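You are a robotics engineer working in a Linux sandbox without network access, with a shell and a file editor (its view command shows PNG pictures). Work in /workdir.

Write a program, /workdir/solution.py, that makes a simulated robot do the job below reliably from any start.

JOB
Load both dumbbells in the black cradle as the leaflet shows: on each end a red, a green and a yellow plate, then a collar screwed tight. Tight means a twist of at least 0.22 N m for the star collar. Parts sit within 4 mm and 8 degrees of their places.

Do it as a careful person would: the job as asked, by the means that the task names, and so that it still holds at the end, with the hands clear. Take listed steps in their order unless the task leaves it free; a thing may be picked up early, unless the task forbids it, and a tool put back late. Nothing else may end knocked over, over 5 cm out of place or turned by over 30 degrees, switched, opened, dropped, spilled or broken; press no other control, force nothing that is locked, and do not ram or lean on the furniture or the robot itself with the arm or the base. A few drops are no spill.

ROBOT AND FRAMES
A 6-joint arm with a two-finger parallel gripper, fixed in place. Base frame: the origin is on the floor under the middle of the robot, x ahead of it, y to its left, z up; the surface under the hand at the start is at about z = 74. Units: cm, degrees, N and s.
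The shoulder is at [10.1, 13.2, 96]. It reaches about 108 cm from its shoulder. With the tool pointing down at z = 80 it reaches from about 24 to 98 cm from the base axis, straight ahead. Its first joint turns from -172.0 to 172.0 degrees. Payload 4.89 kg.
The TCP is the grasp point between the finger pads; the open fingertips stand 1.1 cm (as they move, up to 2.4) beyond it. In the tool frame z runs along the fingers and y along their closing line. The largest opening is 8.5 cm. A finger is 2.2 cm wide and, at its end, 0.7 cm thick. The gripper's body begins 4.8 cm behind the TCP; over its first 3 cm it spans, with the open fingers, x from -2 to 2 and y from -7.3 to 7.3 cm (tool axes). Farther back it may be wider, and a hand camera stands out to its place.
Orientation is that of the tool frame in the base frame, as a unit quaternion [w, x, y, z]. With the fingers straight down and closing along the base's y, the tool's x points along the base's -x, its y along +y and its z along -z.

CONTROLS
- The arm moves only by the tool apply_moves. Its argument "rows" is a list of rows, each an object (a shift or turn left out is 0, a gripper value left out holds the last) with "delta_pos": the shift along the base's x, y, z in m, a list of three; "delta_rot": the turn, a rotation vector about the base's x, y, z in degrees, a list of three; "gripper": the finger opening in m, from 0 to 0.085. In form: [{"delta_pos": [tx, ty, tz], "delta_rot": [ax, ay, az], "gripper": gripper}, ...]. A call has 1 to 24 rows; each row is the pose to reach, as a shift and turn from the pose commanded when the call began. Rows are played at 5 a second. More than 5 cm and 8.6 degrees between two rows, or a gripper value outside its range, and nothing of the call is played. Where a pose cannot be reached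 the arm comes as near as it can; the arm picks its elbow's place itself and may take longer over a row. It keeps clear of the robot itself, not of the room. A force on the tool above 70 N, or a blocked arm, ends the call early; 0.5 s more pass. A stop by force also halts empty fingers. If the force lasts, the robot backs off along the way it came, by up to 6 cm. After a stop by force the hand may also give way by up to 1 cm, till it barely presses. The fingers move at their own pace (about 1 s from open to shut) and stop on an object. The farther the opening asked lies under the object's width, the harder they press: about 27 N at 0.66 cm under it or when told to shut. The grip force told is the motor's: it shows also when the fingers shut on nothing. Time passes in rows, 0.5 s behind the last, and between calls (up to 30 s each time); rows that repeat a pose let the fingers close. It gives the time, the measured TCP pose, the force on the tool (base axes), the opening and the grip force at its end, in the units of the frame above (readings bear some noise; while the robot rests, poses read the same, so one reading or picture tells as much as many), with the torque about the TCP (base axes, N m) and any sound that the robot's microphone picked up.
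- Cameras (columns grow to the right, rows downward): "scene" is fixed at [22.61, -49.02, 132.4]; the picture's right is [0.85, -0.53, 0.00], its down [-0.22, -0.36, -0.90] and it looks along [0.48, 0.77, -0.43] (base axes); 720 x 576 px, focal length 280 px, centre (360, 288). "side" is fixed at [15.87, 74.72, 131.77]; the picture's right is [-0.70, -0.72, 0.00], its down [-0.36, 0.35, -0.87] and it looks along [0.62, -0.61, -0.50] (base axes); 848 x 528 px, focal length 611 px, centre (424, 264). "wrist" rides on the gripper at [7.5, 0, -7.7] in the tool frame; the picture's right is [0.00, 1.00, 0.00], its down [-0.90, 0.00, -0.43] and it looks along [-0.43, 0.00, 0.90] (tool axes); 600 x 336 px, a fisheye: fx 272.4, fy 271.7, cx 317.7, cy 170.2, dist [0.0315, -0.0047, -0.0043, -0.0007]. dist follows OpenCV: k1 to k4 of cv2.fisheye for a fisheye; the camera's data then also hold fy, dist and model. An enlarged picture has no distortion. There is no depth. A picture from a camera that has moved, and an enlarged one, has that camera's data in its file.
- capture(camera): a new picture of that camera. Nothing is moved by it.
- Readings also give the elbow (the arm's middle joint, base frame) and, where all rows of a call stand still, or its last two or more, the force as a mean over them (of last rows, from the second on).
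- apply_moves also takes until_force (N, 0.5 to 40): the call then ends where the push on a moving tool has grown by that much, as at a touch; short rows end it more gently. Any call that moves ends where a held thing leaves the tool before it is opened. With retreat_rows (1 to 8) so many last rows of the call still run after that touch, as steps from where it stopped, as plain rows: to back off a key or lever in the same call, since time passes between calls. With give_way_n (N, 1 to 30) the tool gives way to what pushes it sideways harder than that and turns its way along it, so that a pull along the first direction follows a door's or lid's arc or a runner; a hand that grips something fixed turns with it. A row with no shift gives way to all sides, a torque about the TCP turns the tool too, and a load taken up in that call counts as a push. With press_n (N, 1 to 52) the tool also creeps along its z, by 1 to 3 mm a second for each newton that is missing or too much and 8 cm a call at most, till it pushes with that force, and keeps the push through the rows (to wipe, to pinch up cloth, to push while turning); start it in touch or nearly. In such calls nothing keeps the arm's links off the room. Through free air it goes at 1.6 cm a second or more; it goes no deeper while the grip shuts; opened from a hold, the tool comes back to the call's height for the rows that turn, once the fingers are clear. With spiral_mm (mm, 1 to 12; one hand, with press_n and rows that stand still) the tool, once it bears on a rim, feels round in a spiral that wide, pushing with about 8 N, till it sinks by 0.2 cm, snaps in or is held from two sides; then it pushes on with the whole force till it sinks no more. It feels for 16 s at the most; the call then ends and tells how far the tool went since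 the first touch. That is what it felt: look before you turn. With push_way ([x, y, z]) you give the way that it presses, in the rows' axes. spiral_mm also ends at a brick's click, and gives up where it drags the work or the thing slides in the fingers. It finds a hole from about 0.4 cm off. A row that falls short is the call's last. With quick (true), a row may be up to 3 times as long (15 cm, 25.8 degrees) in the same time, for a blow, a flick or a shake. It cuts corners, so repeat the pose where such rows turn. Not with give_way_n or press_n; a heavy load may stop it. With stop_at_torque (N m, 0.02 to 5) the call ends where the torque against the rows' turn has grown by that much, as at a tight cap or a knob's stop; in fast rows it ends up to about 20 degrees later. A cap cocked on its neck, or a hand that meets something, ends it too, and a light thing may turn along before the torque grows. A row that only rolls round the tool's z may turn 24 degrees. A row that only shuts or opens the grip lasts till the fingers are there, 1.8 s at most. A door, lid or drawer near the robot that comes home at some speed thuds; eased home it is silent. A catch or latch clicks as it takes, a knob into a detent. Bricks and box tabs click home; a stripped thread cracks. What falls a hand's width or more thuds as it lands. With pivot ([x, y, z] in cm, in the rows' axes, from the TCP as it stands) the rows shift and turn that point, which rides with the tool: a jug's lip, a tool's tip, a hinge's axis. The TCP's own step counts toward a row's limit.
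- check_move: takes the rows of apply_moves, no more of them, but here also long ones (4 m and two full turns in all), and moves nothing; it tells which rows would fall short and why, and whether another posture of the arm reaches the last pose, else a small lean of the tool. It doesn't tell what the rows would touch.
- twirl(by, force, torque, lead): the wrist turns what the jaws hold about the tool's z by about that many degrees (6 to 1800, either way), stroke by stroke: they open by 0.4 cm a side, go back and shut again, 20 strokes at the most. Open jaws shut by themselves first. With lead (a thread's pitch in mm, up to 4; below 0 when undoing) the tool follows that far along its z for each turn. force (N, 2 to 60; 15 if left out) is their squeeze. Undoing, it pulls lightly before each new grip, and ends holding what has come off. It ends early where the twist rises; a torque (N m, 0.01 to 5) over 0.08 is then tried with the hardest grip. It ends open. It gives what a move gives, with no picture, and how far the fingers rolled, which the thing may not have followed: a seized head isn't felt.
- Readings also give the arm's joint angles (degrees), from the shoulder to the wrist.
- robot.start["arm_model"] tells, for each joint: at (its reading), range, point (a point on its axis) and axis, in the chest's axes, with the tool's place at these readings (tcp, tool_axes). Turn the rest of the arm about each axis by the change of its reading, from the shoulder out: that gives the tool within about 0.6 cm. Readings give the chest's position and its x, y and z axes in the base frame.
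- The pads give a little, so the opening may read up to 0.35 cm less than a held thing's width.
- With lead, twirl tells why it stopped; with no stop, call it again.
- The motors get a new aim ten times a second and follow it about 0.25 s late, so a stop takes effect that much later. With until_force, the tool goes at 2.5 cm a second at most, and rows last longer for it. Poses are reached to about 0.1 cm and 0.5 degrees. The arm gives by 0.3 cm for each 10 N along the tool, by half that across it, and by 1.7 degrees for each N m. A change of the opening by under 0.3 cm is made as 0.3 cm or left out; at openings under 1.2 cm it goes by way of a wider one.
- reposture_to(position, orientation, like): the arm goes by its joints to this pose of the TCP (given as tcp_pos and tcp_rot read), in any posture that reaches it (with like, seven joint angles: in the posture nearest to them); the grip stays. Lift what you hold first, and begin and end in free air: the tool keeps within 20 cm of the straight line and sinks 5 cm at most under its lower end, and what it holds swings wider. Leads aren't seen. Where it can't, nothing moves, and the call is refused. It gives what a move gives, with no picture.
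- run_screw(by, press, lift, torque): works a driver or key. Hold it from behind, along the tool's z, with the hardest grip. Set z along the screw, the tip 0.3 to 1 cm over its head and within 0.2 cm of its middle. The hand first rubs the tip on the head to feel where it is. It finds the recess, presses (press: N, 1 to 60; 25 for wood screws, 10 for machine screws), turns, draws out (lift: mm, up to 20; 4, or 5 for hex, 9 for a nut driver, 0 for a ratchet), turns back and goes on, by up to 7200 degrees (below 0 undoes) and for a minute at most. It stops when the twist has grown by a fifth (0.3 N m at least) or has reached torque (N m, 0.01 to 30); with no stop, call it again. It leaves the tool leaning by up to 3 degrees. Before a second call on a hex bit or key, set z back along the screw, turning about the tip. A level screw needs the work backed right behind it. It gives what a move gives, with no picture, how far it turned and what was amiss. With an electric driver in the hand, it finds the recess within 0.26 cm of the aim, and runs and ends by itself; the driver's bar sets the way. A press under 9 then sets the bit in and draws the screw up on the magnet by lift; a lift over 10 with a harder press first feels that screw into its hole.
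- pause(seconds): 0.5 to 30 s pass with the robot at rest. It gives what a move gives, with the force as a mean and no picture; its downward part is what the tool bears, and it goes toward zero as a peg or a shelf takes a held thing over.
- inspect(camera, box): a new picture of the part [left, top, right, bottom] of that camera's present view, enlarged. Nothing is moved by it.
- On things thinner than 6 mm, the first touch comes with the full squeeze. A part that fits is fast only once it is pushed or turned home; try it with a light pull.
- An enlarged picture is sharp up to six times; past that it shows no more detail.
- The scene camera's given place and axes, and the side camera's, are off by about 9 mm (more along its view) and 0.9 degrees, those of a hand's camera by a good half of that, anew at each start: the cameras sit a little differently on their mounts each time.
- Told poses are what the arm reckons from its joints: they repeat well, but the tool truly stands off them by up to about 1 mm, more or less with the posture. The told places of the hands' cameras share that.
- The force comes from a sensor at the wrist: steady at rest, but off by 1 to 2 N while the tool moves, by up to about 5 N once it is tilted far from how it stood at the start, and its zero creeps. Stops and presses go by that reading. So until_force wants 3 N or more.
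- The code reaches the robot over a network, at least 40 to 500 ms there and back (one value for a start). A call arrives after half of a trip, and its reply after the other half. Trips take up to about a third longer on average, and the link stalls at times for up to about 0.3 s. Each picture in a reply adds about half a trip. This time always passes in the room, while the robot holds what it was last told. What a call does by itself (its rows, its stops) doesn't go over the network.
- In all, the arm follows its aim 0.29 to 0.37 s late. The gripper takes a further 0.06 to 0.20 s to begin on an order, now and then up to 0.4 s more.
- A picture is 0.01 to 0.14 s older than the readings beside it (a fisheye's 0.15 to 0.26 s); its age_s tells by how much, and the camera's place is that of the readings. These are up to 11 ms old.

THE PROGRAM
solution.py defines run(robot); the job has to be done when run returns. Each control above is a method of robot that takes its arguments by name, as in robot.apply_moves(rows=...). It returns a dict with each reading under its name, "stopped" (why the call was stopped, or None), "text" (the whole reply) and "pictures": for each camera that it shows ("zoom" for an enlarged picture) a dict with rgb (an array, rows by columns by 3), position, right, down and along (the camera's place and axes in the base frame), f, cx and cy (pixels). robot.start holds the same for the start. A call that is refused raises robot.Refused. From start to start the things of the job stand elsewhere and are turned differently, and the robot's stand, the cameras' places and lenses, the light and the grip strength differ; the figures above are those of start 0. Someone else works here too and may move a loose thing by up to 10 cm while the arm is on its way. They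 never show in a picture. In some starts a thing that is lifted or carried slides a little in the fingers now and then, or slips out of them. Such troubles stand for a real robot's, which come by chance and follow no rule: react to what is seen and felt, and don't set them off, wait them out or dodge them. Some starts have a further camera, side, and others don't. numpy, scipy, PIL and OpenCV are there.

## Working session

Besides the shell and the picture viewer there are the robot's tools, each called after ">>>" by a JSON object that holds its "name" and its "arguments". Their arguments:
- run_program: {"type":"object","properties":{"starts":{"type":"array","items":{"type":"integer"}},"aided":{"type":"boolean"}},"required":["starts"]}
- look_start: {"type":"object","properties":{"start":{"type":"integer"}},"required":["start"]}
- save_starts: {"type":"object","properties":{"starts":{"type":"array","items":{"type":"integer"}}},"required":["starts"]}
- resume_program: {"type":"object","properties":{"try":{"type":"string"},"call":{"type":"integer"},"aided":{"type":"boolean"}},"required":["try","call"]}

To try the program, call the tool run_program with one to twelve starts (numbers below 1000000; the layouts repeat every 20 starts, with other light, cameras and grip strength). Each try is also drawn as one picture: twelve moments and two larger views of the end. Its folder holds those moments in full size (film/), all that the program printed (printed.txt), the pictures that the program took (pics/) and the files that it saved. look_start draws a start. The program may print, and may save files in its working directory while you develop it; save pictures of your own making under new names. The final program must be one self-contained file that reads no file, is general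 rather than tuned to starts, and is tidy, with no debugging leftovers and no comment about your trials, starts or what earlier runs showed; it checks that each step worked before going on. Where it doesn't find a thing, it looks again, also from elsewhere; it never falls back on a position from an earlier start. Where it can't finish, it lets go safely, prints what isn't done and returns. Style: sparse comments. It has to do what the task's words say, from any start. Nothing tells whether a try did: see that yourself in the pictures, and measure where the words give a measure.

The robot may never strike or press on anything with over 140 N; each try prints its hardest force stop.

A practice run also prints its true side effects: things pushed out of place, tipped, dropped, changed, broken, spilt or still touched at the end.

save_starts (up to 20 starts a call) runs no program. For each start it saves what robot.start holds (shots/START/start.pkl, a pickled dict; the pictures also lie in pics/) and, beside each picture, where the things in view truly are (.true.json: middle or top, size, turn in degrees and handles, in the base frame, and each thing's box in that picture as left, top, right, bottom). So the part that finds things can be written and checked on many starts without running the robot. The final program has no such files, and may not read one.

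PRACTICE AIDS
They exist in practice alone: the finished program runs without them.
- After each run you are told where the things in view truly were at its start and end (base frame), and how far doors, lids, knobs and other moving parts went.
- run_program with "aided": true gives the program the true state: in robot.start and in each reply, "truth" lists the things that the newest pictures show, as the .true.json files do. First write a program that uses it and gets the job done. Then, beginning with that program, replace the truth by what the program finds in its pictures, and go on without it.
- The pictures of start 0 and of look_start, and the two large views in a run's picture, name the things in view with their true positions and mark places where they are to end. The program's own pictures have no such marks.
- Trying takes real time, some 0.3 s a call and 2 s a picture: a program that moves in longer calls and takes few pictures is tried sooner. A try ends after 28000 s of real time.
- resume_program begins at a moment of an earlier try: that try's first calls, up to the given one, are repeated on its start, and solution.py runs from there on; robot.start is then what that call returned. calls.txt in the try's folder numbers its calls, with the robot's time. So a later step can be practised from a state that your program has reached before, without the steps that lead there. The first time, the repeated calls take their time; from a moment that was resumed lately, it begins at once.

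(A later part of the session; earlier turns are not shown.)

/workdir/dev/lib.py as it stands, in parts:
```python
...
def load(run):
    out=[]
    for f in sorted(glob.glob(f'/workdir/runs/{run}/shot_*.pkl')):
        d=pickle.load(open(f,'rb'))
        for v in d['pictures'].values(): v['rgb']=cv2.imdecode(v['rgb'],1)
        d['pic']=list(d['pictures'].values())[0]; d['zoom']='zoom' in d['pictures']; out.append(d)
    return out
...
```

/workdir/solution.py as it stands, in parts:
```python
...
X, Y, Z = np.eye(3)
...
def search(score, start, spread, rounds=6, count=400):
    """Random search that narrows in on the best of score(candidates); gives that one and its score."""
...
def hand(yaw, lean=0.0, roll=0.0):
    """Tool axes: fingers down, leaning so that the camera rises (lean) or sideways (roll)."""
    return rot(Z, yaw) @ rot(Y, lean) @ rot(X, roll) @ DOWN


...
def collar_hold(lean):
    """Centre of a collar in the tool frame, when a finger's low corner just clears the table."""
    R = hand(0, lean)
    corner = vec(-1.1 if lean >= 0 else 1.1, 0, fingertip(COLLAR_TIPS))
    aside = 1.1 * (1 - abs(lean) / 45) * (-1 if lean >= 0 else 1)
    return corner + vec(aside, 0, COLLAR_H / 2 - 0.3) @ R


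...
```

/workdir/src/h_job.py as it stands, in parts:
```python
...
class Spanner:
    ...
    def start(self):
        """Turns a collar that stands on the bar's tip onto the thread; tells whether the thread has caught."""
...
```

```bash
cd /workdir; python3 -c "
import pickle
s=pickle.load(open('runs/025_start28/start.pkl','rb'))
m=s['arm_model']
for k in ('at','range','axis'): print(k,m[k])
print(s['joint angles'], list(s.keys()))
"; cat dev/ex15.py; cat dev/ed.py
```

```text
at [-32.02, 3.39, 0.0, 91.61, 95.02, 89.98, -31.99]
range [[-170.0, 170.0], [-95.0, 112.0], [0.0, 0.0], [2.0, 164.0], [-66.0, 273.0], [-170.0, 170.0], [-175.0, 175.0]]
axis [[0.0, 0.0, 1.0], [0.5303, 0.8478, 0.0], [0.0, 0.0, 0.0], [0.5303, 0.8478, 0.0], [-0.5303, -0.8478, 0.0], [-0.8478, 0.5303, -0.0004], [0.0005, 0.0001, -1.0]]
[-32.0, 3.4, 0.0, 91.6, 95.0, 90.0, -32.0] ['stopped', 'text', 'clock', 'tcp_pos', 'tcp_rot', 'wrist_force', 'ft_torque', 'gripper_width', 'grip_force', 'joint angles', 'elbow', 'chest position', 'chest axes', 'truth', 'pictures', 'arm_model']
def chaos(job, rng, kinds, chance):
    arm=job.arm; play=arm.play; close=job.close; st={'fuse':None}
    def close2(widths):
        close(widths)
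        kind='plate' if widths[1]<2 else 'bar' if widths==BAR_WIDTHS else 'collar' if widths==COLLAR_WIDTHS else 'wall'
        st['fuse']=None
        if kind in kinds and rng.random()<chance and not st.get('last'):
            st['fuse']=rng.integers(4,24 if kind=='plate' else 45); st['aside']=rng.random()<0.4
        st['last']=st['fuse'] is not None or (st.get('last') and kind=='wall')
    def play2(poses,**o):
        if job.taken is None or o: st['fuse']=None
        if st['fuse'] is not None:
            if st['fuse']<len(poses):
                k=st['fuse']; st['fuse']=None
                if st['aside']:
                    play(poses); arm.rise(24); arm.go(vec(rng.uniform(-12,-6),np.sign(arm.p[1])*rng.uniform(20,33),arm.p[2])); arm.go(arm.p-(arm.p[2]-12)*Z,rot(X,rng.choice([-20,20]))@arm.R); arm.grip(arm.opening+1.5)
                else:
                    play(poses[:k]+[(p,R,arm.opening+1) for p,R,_ in poses[k:k+3]])
                arm.read(arm.robot.pause(seconds=2)); arm.grip(0); note('CHAOS drop',arm.p,st['aside']); arm.fault='dropped on purpose'; arm.sync(); return False
            st['fuse']-=len(poses)
        return play(poses,**o)
    arm.play=play2; job.close=close2
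START0={'arm_model': {'at': [-111.84, -4.67, 0.0, 109.41, 105.01, 90.03, -112.01], 'range': [[-170.0, 170.0], [-95.0, 112.0], [0.0, 0.0], [2.0, 164.0], [-66.0, 273.0], [-170.0, 170.0], [-175.0, 175.0]], 'point': [[6.0, 0.0, 0.0], [18.81, -5.13, 0.0], [18.81, -5.13, 0.0], [7.94, 2.95, 42.36], [-6.17, -32.24, 32.38], [5.62, -36.96, 32.38], [1.88, -46.28, 22.43]], 'axis': [[0.0, 0.0, 1.0], [0.9282, -0.3721, 0.0], [0.0, 0.0, 0.0], [0.9282, -0.3721, 0.0], [-0.9282, 0.3721, 0.0], [0.3721, 0.9282, -0.0046], [-0.0022, -0.0041, -1.0]], 'slides': [False, False, False, False, False, False, False], 'tcp': [1.85, -46.34, 8.22], 'tool_axes': [[-1.0, -0.0029, 0.0022], [-0.0029, 1.0, -0.0041], [-0.0022, -0.0041, -1.0]]}, 'chest axes': [[1.0, 0.0004, 0.0], [-0.0004, 1.0, 0.0], [0.0, 0.0, 1.0]], 'chest position': [-0.0, -0.01, 96.0], 'tcp_pos': [1.85, -46.35, 104.23], 'tcp_rot': [-0.001, -0.002, 1.0, -0.002], 'wrist_force': [0.0, 0.0, 0.0], 'ft_torque': [0.0, 0.0, 0.0], 'gripper_width': 8.53}

def run(robot):
    resumed=robot.start.get('clock',0)>0
    robot = SPY.attach(robot)
    if resumed: robot.start=dict(START0)
    job = Job(robot); b=job.bench
    try:
        if resumed:
            job.arm.read(robot.pause(seconds=0.5)); job.arm.use_frame(Frame((50.26,-54.63,73.87),-44.97)); job.arm.eye=vec(-0.03,-0.31,-0.80,0.17,-0.23,0.89)
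            b.edge=(-24.05,0); b.leaflet=(vec(24.75,-5.75,0),0); b.collared=[(7.0,1)]; b.cradled={7.0:0,-7.0:0}; job.let_go()
            b.wood=table_warmth(b.look((-14,0,0),39)); b.survey()
            for _ in range(16):
                step=job.next_step()
                if not step: break
                job.attempt(*step)
            return
        if robot.start['tcp_pos'][1]>-40:
            seed=int(np.asarray(robot.start['pictures']['wrist']['rgb']).sum())
            chaos(job,np.random.default_rng(seed),('collar','bar'),0.4)
        job.work(list(robot.start['pictures'].values()))
    except Trouble as trouble:
        job.let_go()
        print(f'Not done: {job.undone()}; {trouble}.')
    else:
        print('Both dumbbells are loaded and their collars are tight.')
    SPY.finish(job)
def sub(p,a,b):
    p='/workdir/src/'+p.removesuffix('.py')+'.py'; s=open(p).read(); assert s.count(a)>=1,(p,a); open(p,'w').write(s.replace(a,b))
def between(p,a,b,new):
    p='/workdir/src/'+p.removesuffix('.py')+'.py'; s=open(p).read(); i=s.index(a); j=s.index(b,i) if b else len(s); open(p,'w').write(s[:i]+new+s[j:])
```

```bash
cd /workdir; grep -v "shot\|cradled\|racks\| stack" runs/025_start22/log.txt | awk '$1>=680 && $1<=790' | cut -c1-220 | head -40; echo; grep -v "shot\|cradled\|racks\| stack" runs/025_start34/log.txt | awk '$1>=570 && $1<=680' | cut -c1-220 | head -40
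```

```text
 683 1115.4 collar again [-16.99 38.91 0.90] [-17.02 38.88 0.90] -1.19 0.67 T bench [-16.94 39.08 0.87] tool [-3.55 0.12 3.51] yaw 88.0 tilt 0
 686 1121.9 take 5.75 [2.94 -0.16 1.67]
 693 1137.0 collar in hand 0.14 0.54 0 0.54 T bench [6.87 14.28 10.17] tool [-0.66 -0.02 1.72] yaw 0.0 tilt 90
 699 1148.3 feel_in [0.00 0.00 0.00] 0.66 0.80 [1.69 3.89 1.23]
 705 1157.6 feel_in [0.08 0.00 0.06] 0.82 0.80 [0.59 5.06 1.88]
 706 1160.7 started 13.40 [7.15 0.00 10.56] -30.00 40.00 [-0.35 -0.11 -1.42] T bench [7.07 13.08 10.47] tool [-0.76 0.05 1.75] yaw 0.0 tilt 90
 707 1162.0 pull 0.30 9.34
 711 1172.1 stroke 13.45 0.03 T bench [7.07 13.08 10.47] tool [-0.97 0.12 1.78] yaw 0.0 tilt 90
 712 1178.0 TROUBLE the collar is not on the bar
 727 1203.1 stock () ((0.79 [-8.03 22.82 0.90] -29.93) (0.79 [-15.90 -12.19 0.90] 0.60) (0.77 [-6.91 -27.12 0.90] -0.41))
 727 1203.1 STEP resume_collar ((7.00 1))
 734 1220.4 touched (7.00 1) 11.05 13.88 [-1.34 2.86 0.02]
 735 1221.5 collar gap 1.63
 742 1233.8 pull 0.30 5.52
 746 1243.5 stroke 12.93 0.07 T bench [7.07 12.88 10.47] tool [-0.69 0.03 1.41] yaw 180.0 tilt 90
 748 1251.3 stroke 12.83 0.07 T bench [7.07 12.78 10.47] tool [-0.66 0.05 1.39] yaw 180.0 tilt 90
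 750 1259.4 stroke 12.73 0.02 T bench [7.07 12.68 10.47] tool [-0.82 0.04 1.49] yaw -180.0 tilt 90
 752 1267.7 stroke 12.63 0.03 T bench [7.07 12.58 10.47] tool [-0.76 0.06 1.44] yaw 0.0 tilt 90
 754 1276.1 stroke 12.53 0.04 T bench [7.07 12.48 10.47] tool [-0.76 0.05 1.44] yaw 0.0 tilt 90
 756 1284.0 stroke 12.43 0.04 T bench [7.07 12.38 10.47] tool [-0.65 0.04 1.39] yaw 0.0 tilt 90
 758 1291.8 stroke 12.33 0.00 T bench [7.07 12.28 10.47] tool [-0.65 0.03 1.38] yaw 180.0 tilt 90
 760 1299.7 stroke 12.23 0.02 T bench [7.07 12.18 10.47] tool [-0.67 0.04 1.42] yaw 180.0 tilt 90
 762 1307.5 stroke 12.13 0.03 T bench [7.07 12.08 10.47] tool [-0.69 0.01 1.40] yaw -180.0 tilt 90
 764 1315.4 stroke 12.03 0.07 T bench [7.07 11.98 10.47] tool [-0.67 0.02 1.38] yaw 0.0 tilt 90
 766 1323.4 stroke 11.93 0.06 T bench [7.07 11.88 10.47] tool [-0.81 0.06 1.43] yaw 0.0 tilt 90
 768 1331.7 stroke 11.83 0.02 T bench [7.07 11.78 10.47] tool [-0.81 0.03 1.44] yaw 0.0 tilt 90
 770 1339.8 stroke 11.73 0.03 T bench [7.07 11.68 10.47] tool [-0.86 0.07 1.45] yaw 180.0 tilt 90
 772 1348.0 stroke 11.63 0.03 T bench [7.07 11.58 10.47] tool [-0.84 0.07 1.45] yaw 180.0 tilt 90
 774 1355.9 stroke 11.53 0.06 T bench [7.07 11.48 10.47] tool [-0.67 0.08 1.44] yaw -180.0 tilt 90
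 776 1364.2 stroke 11.43 0.04 T bench [7.07 11.38 10.47] tool [-0.82 0.02 1.48] yaw 0.0 tilt 90
 778 1372.4 stroke 11.33 0.32 T bench [7.07 11.28 10.47] tool [-0.84 0.04 1.40] yaw 0.0 tilt 90

 575 1130.6 collar in hand 0.12 0.58 0 0.58
 580 1142.5 feel_in [0.00 0.00 0.00] 0.95 0.80 [3.59 4.98 0.78]
 581 1145.9 started 13.15 [7.00 0.00 10.54] -30.00 37.50 [-0.31 -0.92 -0.43]
 582 1147.5 pull 0.30 10.34
 586 1159.0 stroke 13.20 0.01
 588 1167.9 stroke 13.10 0.04
 590 1176.3 stroke 13.00 -0.03
 592 1185.6 stroke 12.90 -0.00
 594 1194.0 stroke 12.80 0.05
 596 1202.9 stroke 12.70 0.05
 597 1209.1 TROUBLE the collar is not on the bar
 612 1238.4 stock () ((0.80 [-5.07 -26.89 0.90] 11.47) (0.79 [-16.11 -15.15 0.90] -29.88) (0.59 [-6.09 13.82 0.90] 0.59))
 612 1238.4 STEP resume_collar ((7.00 1))
 619 1258.8 touched (7.00 1) 10.95 13.19 [1.37 3.74 0.11]
 620 1260.4 collar gap 1.04
 627 1275.1 pull 0.30 5.04
 631 1286.1 stroke 12.24 0.06
 633 1294.7 stroke 12.14 0.07
 635 1303.6 stroke 12.04 0.05
 637 1312.4 stroke 11.94 -0.02
 639 1321.1 stroke 11.84 0.01
 641 1329.4 stroke 11.74 0.07
 643 1338.2 stroke 11.64 0.04
 645 1347.2 stroke 11.54 0.06
 647 1355.7 stroke 11.44 0.05
 649 1364.7 stroke 11.34 0.06
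 651 1373.7 stroke 11.24 0.03
 668 1404.5 wrench 11.25 [0.07 0.04 0.14 0.01 0.12 -0.00 0.35 0.21] 5.21
```

```bash
cd /workdir; awk '/^[0-9]/{n=$1} n>=700 && n<=716' runs/025_start22/replies.txt | cut -c1-200; echo;  awk '/^[0-9]/{n=$1} n>=588 && n<=600' runs/025_start34/replies.txt | cut -c1-200
```

```text
700 apply_moves {'rows': 2} t 1149.5 p [76.22, 7.65, 85.18] F [0.1, 0.9, -1.8] None T [-0.04, 0.13, -0.02] w 5.71 | None | None
      near star collar [75.7, 6.1, 84.3] -8.0 91
701 apply_moves {'rows': 3} t 1150.8 p [76.45, 7.83, 85.22] F [0.4, 0.6, -2.0] [0.27, 0.82, -2.0] T [-0.06, 0.14, -0.05] w 5.71 | None | None
      near star collar [75.9, 6.3, 84.3] -8.0 91
702 apply_moves {'rows': 21, 'until_force': 5.5} t 1153.6 p [76.49, 7.06, 85.24] F [0.1, 1.9, -0.9] None T [-0.15, 0.11, 0.03] w 5.71 | stopped in row 11: the force on the tool changed by as much as w
      near star collar [76.0, 5.5, 84.3] -10.0 91
703 apply_moves {'rows': 3} t 1154.9 p [76.5, 7.07, 85.23] F [-0.7, 3.7, -0.3] [-0.73, 3.62, -0.47] T [-0.13, 0.1, -0.03] w 5.71 | None | None
      near star collar [76.0, 5.5, 84.3] -10.0 91
704 apply_moves {'rows': 3} t 1156.2 p [76.48, 7.05, 85.25] F [1.0, 4.3, -0.7] [1.17, 4.42, -0.48] T [-0.11, 0.1, 0.03] w 5.71 | None | None
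      near star collar [76.0, 5.5, 84.3] -10.0 91
705 apply_moves {'rows': 3} t 1157.6 p [76.47, 7.0, 85.29] F [0.8, 6.2, -0.2] [0.86, 5.88, -0.12] T [-0.18, 0.13, 0.03] w 5.71 | None | None
      near star collar [76.0, 5.4, 84.4] -10.0 91
706 apply_moves {'rows': 12} t 1160.7 p [75.33, 6.63, 85.23] F [-9.9, -0.9, 1.9] [-10.06, -0.86, 2.32] T [0.09, 0.09, -0.03] w 5.71 | None | None
      near star collar [76.0, 5.0, 84.5] 0.0 90
707 apply_moves {'rows': 3} t 1162.0 p [75.34, 6.65, 85.22] F [-8.7, -10.2, 1.9] [-8.83, -9.45, 1.85] T [-0.02, 0.1, -0.09] w 5.71 | None | None
      near star collar [76.0, 5.1, 84.5] 0.0 90
708 apply_moves {'rows': 3} t 1163.4 p [75.34, 6.65, 85.22] F [-10.8, -5.6, 2.0] [-10.69, -5.99, 1.94] T [-0.04, 0.1, -0.16] w 5.71 | None | None
      near star collar [76.0, 5.1, 84.5] 0.0 90
709 apply_moves {'rows': 4} t 1165.5 p [75.32, 6.64, 85.22] F [-0.1, -0.4, -0.3] [-0.1, -0.2, -0.42] T [0.12, 0.01, -0.03] w 7.04 | None | None
      near star collar [76.0, 5.1, 84.5] 0.0 90
710 apply_moves {'rows': 13} t 1169.8 p [75.35, 6.81, 85.12] F [-10.0, 3.7, 0.7] [-9.96, 3.53, 1.55] T [0.08, 0.09, -0.12] w 5.13 | None | None
      near star collar [76.0, 5.0, 84.5] 0.0 90
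711 apply_moves {'rows': 4} t 1172.1 p [75.34, 6.82, 85.12] F [-0.1, -0.2, 0.1] [-0.3, -0.17, -0.09] T [0.13, 0.02, -0.06] w 7.0 | None | None
      near star collar [76.0, 5.0, 84.5] 0.0 90
712 apply_moves {'rows': 21} t 1178.0 p [75.35, 7.19, 85.23] F [-8.1, 13.6, 2.8] [-8.29, 13.71, 3.46] T [0.17, 0.08, 0.11] w 4.11 | None | None
      near star collar [76.0, 4.9, 84.5] 0.0 90
713 apply_moves {'rows': 4} t 1180.8 p [75.34, 7.2, 85.22] F [-0.5, -0.2, 0.0] [-0.28, -0.21, 0.02] T [0.13, -0.02, -0.02] w 4.96 | None | None
      near star collar [76.0, 4.9, 84.5] 0.0 90
714 apply_moves {'rows': 2} t 1181.9 p [74.1, 8.26, 86.99] F [-0.2, -0.4, -0.4] None T [0.13, -0.01, -0.04] w 4.96 | None | None
      near star collar [76.0, 4.9, 84.5] 0.0 90
715 apply_moves {'rows': 4} t 1183.5 p [74.07, 8.22, 96.89] F [-0.2, -0.1, -0.8] None T [0.05, -0.05, -0.06] w 4.96 | None | None
      near star collar [76.0, 4.9, 84.5] 0.0 90
716 apply_moves {'rows': 20} t 1188.2 p [69.83, 1.47, 105.85] F [0.5, -0.2, -0.1] [0.44, -0.62, 0.15] T [0.06, 0.08, 0.02] w 8.53 | None | None
      near small yellow plate [76.0, 1.9, 84.4] -180.0 90

588 apply_moves {'rows': 4} t 1167.9 p [75.47, 11.44, 85.05] F [0.5, -1.2, 0.6] [0.81, -0.69, 0.78] T [0.11, 0.14, 0.12] w 6.99 | None | None
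      near small yellow plate [76.0, 6.8, 84.4] 0.0 90
589 apply_moves {'rows': 21} t 1174.1 p [75.47, 11.48, 85.05] F [2.7, 1.1, 1.5] [3.02, 1.35, 1.81] T [0.12, 0.17, 0.36] w 5.12 | None | None
      near small yellow plate [76.0, 6.8, 84.4] 0.0 90
590 apply_moves {'rows': 4} t 1176.3 p [75.43, 11.33, 85.06] F [0.7, -1.4, 1.1] [0.9, -0.92, 1.02] T [0.19, 0.21, 0.1] w 7.08 | None | None
      near small yellow plate [76.0, 6.8, 84.4] 0.0 90
591 apply_moves {'rows': 21} t 1182.5 p [75.49, 11.49, 85.03] F [2.4, 4.9, 0.7] [2.93, 4.53, 1.37] T [-0.14, 0.1, 0.51] w 4.96 | None | None
      near small yellow plate [76.0, 6.8, 84.4] 0.0 90
592 apply_moves {'rows': 4} t 1185.6 p [75.45, 11.49, 85.03] F [-0.1, -1.2, 0.9] [-0.39, 0.4, 1.6] T [0.15, 0.12, 0.17] w 6.99 | None | None
      near small yellow plate [76.0, 6.8, 84.4] 0.0 90
593 apply_moves {'rows': 21} t 1191.8 p [75.47, 11.24, 85.11] F [2.4, 1.0, 0.8] [2.45, 1.07, 1.35] T [0.0, 0.19, 0.31] w 5.12 | None | None
      near small yellow plate [76.0, 6.8, 84.4] 0.0 90
594 apply_moves {'rows': 4} t 1194.0 p [75.47, 11.11, 85.1] F [0.3, -0.8, 0.8] [0.61, -0.71, 0.91] T [0.1, 0.15, 0.1] w 6.99 | None | None
      near small yellow plate [76.0, 6.8, 84.4] 0.0 90
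595 apply_moves {'rows': 21} t 1200.2 p [75.47, 11.15, 85.06] F [3.3, 1.2, 1.1] [3.57, 1.5, 1.46] T [0.15, 0.18, 0.42] w 5.12 | None | None
      near small yellow plate [76.0, 6.8, 84.4] 0.0 90
596 apply_moves {'rows': 4} t 1202.9 p [75.47, 11.15, 85.06] F [0.3, -1.3, 0.7] [0.58, -1.48, 0.93] T [0.15, 0.15, 0.15] w 6.99 | None | None
      near small yellow plate [76.0, 6.8, 84.4] 0.0 90
597 apply_moves {'rows': 21} t 1209.1 p [75.35, 11.57, 85.26] F [-0.6, 15.0, 4.1] [-0.38, 14.72, 4.53] T [0.23, 0.17, 0.27] w 4.12 | None | None
      near small yellow plate [76.0, 6.8, 84.4] -1.0 90
598 apply_moves {'rows': 4} t 1211.6 p [75.34, 11.59, 85.26] F [0.4, -1.0, 0.8] [0.43, -0.71, 0.84] T [0.11, 0.15, 0.1] w 4.96 | None | None
      near small yellow plate [76.0, 6.8, 84.4] 0.0 90
599 apply_moves {'rows': 2} t 1213.0 p [73.91, 12.64, 86.98] F [0.8, -1.1, 1.0] None T [0.15, 0.19, 0.09] w 4.96 | None | None
      near small yellow plate [76.0, 6.8, 84.4] -1.0 90
600 apply_moves {'rows': 4} t 1214.9 p [73.93, 12.58, 96.83] F [0.5, -1.1, -0.1] None T [0.04, 0.1, 0.11] w 4.96 | None | None
      near small yellow plate [76.0, 6.8, 84.4] -1.0 90
```

```bash
cd /workdir; python3 - <<'E'
import glob,re,numpy as np
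for f in sorted(glob.glob('runs/02[2-5]_start*/log.txt')):
    out=[];first=False
    for l in open(f):
        if ' started ' in l: first=True
        m=re.search(r'stroke (\S+) (\S+) T bench \[(\S+) (\S+) (\S+)\] tool \[(\S+) (\S+) (\S+)\]',l)
        if m and first:
            first=False
            if abs(float(m[5])-10.5)<0.6: out.append('%.2f(%s,%s)'%(float(m[1])-abs(float(m[4])),m[6],m[8]))
    print(f[5:16],out)
E
python3 - <<'E'
import sys; sys.path.insert(0,'/workdir')
import solution as s, numpy as np
print(s.collar_hold(55), s.Z@s.hand(0,55))
E
```

```text
022_start10 ['-0.40(-0.37,1.49)']
022_start13 ['0.07(-0.85,1.39)', '-0.02(-0.74,1.34)']
022_start16 ['-0.09(-0.63,1.24)', '-0.01(-0.60,1.36)']
022_start19 ['0.04(-0.68,1.36)', '-0.09(-0.56,1.26)']
023_start10 []
024_start10 ['-0.36(-0.65,1.13)', '0.01(-0.93,1.24)']
025_start21 ['-0.05(-0.65,1.25)', '-0.10(-0.69,1.36)']
025_start22 ['0.37(-0.97,1.78)', '0.21(-0.83,1.48)']
025_start23 ['0.00(-0.69,1.32)', '0.06(-0.63,1.47)']
025_start24 ['-0.04(-0.57,1.37)', '0.05(-0.79,1.45)']
025_start26 ['-0.07(-0.64,1.36)', '-0.02(-0.62,1.27)']
025_start28 []
025_start30 ['-0.07(-0.56,1.36)', '-0.13(-0.74,1.33)']
025_start31 ['-0.08(-0.49,1.29)', '-0.11(-0.66,1.44)']
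025_start32 ['-0.04(-0.75,1.26)', '-0.09(-0.57,1.33)']
025_start34 ['0.04(-0.77,1.43)', '-0.02(-0.78,1.39)']
025_start35 ['0.28(-0.81,1.57)', '0.00(-0.74,1.57)']
025_start37 ['-0.10(-0.61,1.15)', '-0.09(-0.56,1.24)']
[-0.74871635  0.          1.39059309] [ 0.81915204  0.         -0.57357644]
```

```bash
cd /workdir; grep -v "shot\|cradled\| stack" runs/025_start21/log.txt | awk '$1>=325 && $1<=735' | cut -c1-260 | head -80
```

```text
 327  521.4 STEP load_plate (green (7.00 1))
 327  521.4 plate plan [7.50 28.25 5.55] (0.50 12)
 329  525.6 racked [7.50 28.25 5.55] [7.60 28.28 5.55] [0.35 -0.00 0.32] 0.73
 333  534.3 take 1.32 [0.09 -0.23 -0.61]
 335  538.6    !! stopped in row 4: the held thing left the tool; the commanded pose is now the measured one | sound: None
 335  538.6 TROUBLE stopped in row 4: the held thing left the tool; the commanded pose is now the measured one
 349  561.2 stray? green 0.95 [6.50 30.00 3.50]
 355  577.6 examined green [7.52 30.50 7.08] [-0.10 0.81 -0.58] 0.70
 355  577.6 stray? green 0.82 [13.50 40.00 1.00]
 355  577.6 stray? yellow 0.38 [5.50 34.00 3.50]
 361  591.8 examined yellow [7.32 33.31 5.49] [-0.11 0.24 0.96] 0.10
 363  596.1 stray? yellow 0.59 [5.50 34.00 3.50]
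 365  602.2 stray? yellow 0.59 [5.50 34.00 3.50]
 367  606.7 stray? yellow 0.59 [5.50 34.00 3.50]
 369  610.9 stray? yellow 0.59 [5.50 34.00 3.50]
 371  615.4 stray? yellow 0.59 [5.50 34.00 3.50]
 373  619.6 stray? yellow 0.59 [5.50 34.00 3.50]
 373  619.6 racks ((g -23.75) (g -37.25) (y -19.50) (y -41.50) (g 41.50) (y 23.75))
 373  619.6 stock () ((0.81 [-15.88 -22.12 0.90] -0.07) (0.79 [-17.64 0.33 0.90] 25.03) (0.78 [-15.93 -32.16 0.90] -1.07) (0.63 [-7.90 13.90 0.90] -29.80))
 373  619.6 STEP load_plate (green (7.00 1))
 377  619.6 pinch [6.61 33.13 10.91] (16.30 [-0.64 -0.41 0.00]) [1.65 0.00 4.43] True
 381  628.2 plate again [7.52 30.50 7.08] [7.56 30.51 7.10] 0.51 T bench [7.45 30.59 6.98] tool [1.74 0.06 8.48] yaw -90.0 tilt 55
 387  638.4 TROUBLE something is in the way of the fingers
 402  663.8 stray? green 0.96 [6.00 30.00 3.50]
 408  680.0 examined green [7.48 30.65 7.00] [0.02 -0.82 0.57] 0.66
 408  680.0 stray? green 0.82 [13.50 40.00 1.00]
 408  680.0 stray? yellow 0.33 [7.00 34.50 1.00]
 414  694.3 examined yellow [7.72 32.86 4.20] [-0.04 0.99 0.10] 0.35
 416  698.6 stray? yellow 0.53 [5.50 33.50 3.50]
 422  711.8 examined yellow [7.67 33.02 4.24] [-0.05 0.99 0.14] 0.31
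 424  718.0 stray? yellow 0.53 [5.50 33.50 3.50]
 426  722.5 stray? yellow 0.53 [5.50 33.50 3.50]
 428  726.6 stray? yellow 0.53 [5.50 33.50 3.50]
 430  731.1 stray? yellow 0.53 [5.50 33.50 3.50]
 432  735.3 stray? yellow 0.53 [5.50 33.50 3.50]
 432  735.3 racks ((g -23.75) (g -37.25) (y -19.50) (y -41.50) (g 41.50) (y 23.75))
 432  735.3 stock () ((0.80 [-15.86 -22.13 0.90] -0.07) (0.80 [-17.63 0.31 0.90] 24.97) (0.77 [-16.00 -32.08 0.90] -0.52) (0.57 [-7.90 13.96 0.90] -29.65))
 432  735.3 STEP load_plate (green (7.00 1))
 436  735.3 pinch [6.10 33.21 10.74] (12.99 [-0.64 -0.56 0.00]) [1.65 0.00 4.43] True
 440  744.4 plate again [7.48 30.65 7.00] [7.49 30.64 7.03] 0.68 T bench [7.45 30.79 6.88] tool [1.70 0.10 8.49] yaw -90.0 tilt 56
 445  753.0 TROUBLE something is in the way of the fingers
 460  778.2 stray? green 0.96 [6.00 30.50 3.50]
 466  794.5 examined green [7.37 30.70 6.99] [-0.01 0.83 -0.56] 0.66
 466  794.5 stray? green 0.81 [13.50 40.00 1.00]
 466  794.5 stray? yellow 0.32 [5.50 33.50 3.50]
 472  808.8 examined yellow [7.16 33.33 5.58] [-0.32 -0.29 0.90] 0.19
 474  813.1 stray? yellow 0.52 [5.50 33.50 3.50]
 476  819.2 stray? yellow 0.52 [5.50 33.50 3.50]
 478  823.6 stray? yellow 0.52 [5.50 33.50 3.50]
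 480  827.6 stray? yellow 0.52 [5.50 33.50 3.50]
 482  832.0 stray? yellow 0.52 [5.50 33.50 3.50]
 484  836.2 stray? yellow 0.52 [5.50 33.50 3.50]
 484  836.2 racks ((g -23.75) (g -37.25) (y -19.50) (y -41.50) (g 41.50) (y 23.75))
 484  836.2 stock () ((0.80 [-15.83 -22.12 0.90] -0.08) (0.79 [-17.59 0.24 0.90] 24.10) (0.78 [-15.89 -32.09 0.90] -1.40) (0.63 [-7.89 13.94 0.90] 29.18))
 484  836.2 STEP load_plate (green (7.00 1))
 488  836.2 pinch [6.48 33.30 10.84] (10.46 [-0.62 -0.47 0.00]) [1.65 0.00 4.43] True
 492  844.7 plate again [7.37 30.70 6.99] [7.35 30.71 6.99] 0.53 T bench [7.35 30.79 6.88] tool [1.75 0.13 8.58] yaw -88.0 tilt 57
 500  857.8 TROUBLE something is in the way of the fingers
 515  883.4 stray? green 0.95 [6.00 30.00 3.50]
 521  899.6 examined green [7.24 30.15 7.56] [0.03 -0.74 0.68] 0.40
 521  899.6 stray? green 0.83 [14.00 40.50 1.00]
 521  899.6 stray? yellow 0.30 [5.50 33.50 3.50]
 527  913.9 examined yellow [8.03 31.45 4.11] [-0.27 -0.35 0.90] 0.25
 529  918.1 stray? yellow 0.51 [5.50 33.50 3.50]
 531  924.1 stray? yellow 0.51 [5.50 33.50 3.50]
 533  928.6 stray? yellow 0.51 [5.50 33.50 3.50]
 535  932.7 stray? yellow 0.51 [5.50 33.50 3.50]
 537  937.1 stray? yellow 0.51 [5.50 33.50 3.50]
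 539  941.3 stray? yellow 0.51 [5.50 33.50 3.50]
 539  941.3 racks ((g -23.75) (g -37.25) (y -19.50) (y -41.50) (g 41.50) (y 23.75))
 539  941.3 stock () ((0.80 [-15.85 -22.09 0.90] -0.69) (0.79 [-17.63 0.36 0.90] 25.12) (0.77 [-15.91 -32.18 0.90] -1.10) (0.64 [-7.90 13.91 0.90] -29.35))
 539  941.3 STEP load_plate (green (7.00 1))
 541  941.3 pinch [5.86 33.19 10.92] (16.45 [-0.79 -0.50 0.00]) [1.65 0.00 4.43] True
 545  949.9 plate again [7.24 30.15 7.56] [7.25 30.14 7.58] 0.23 T bench [7.35 30.69 6.88] tool [1.53 0.83 8.72] yaw -90.0 tilt 58
 545  949.9 TROUBLE a green plate has been moved
 560  975.7 stray? green 0.95 [6.00 30.00 3.50]
 566  992.1 examined green [7.45 30.62 7.07] [-0.02 0.84 -0.54] 0.65
 566  992.1 stray? green 0.82 [13.50 40.00 1.00]
 566  992.1 stray? yellow 0.31 [5.50 33.50 3.50]
 572 1006.3 examined yellow [7.67 32.83 4.26] [-0.06 0.99 0.11] 0.29
```

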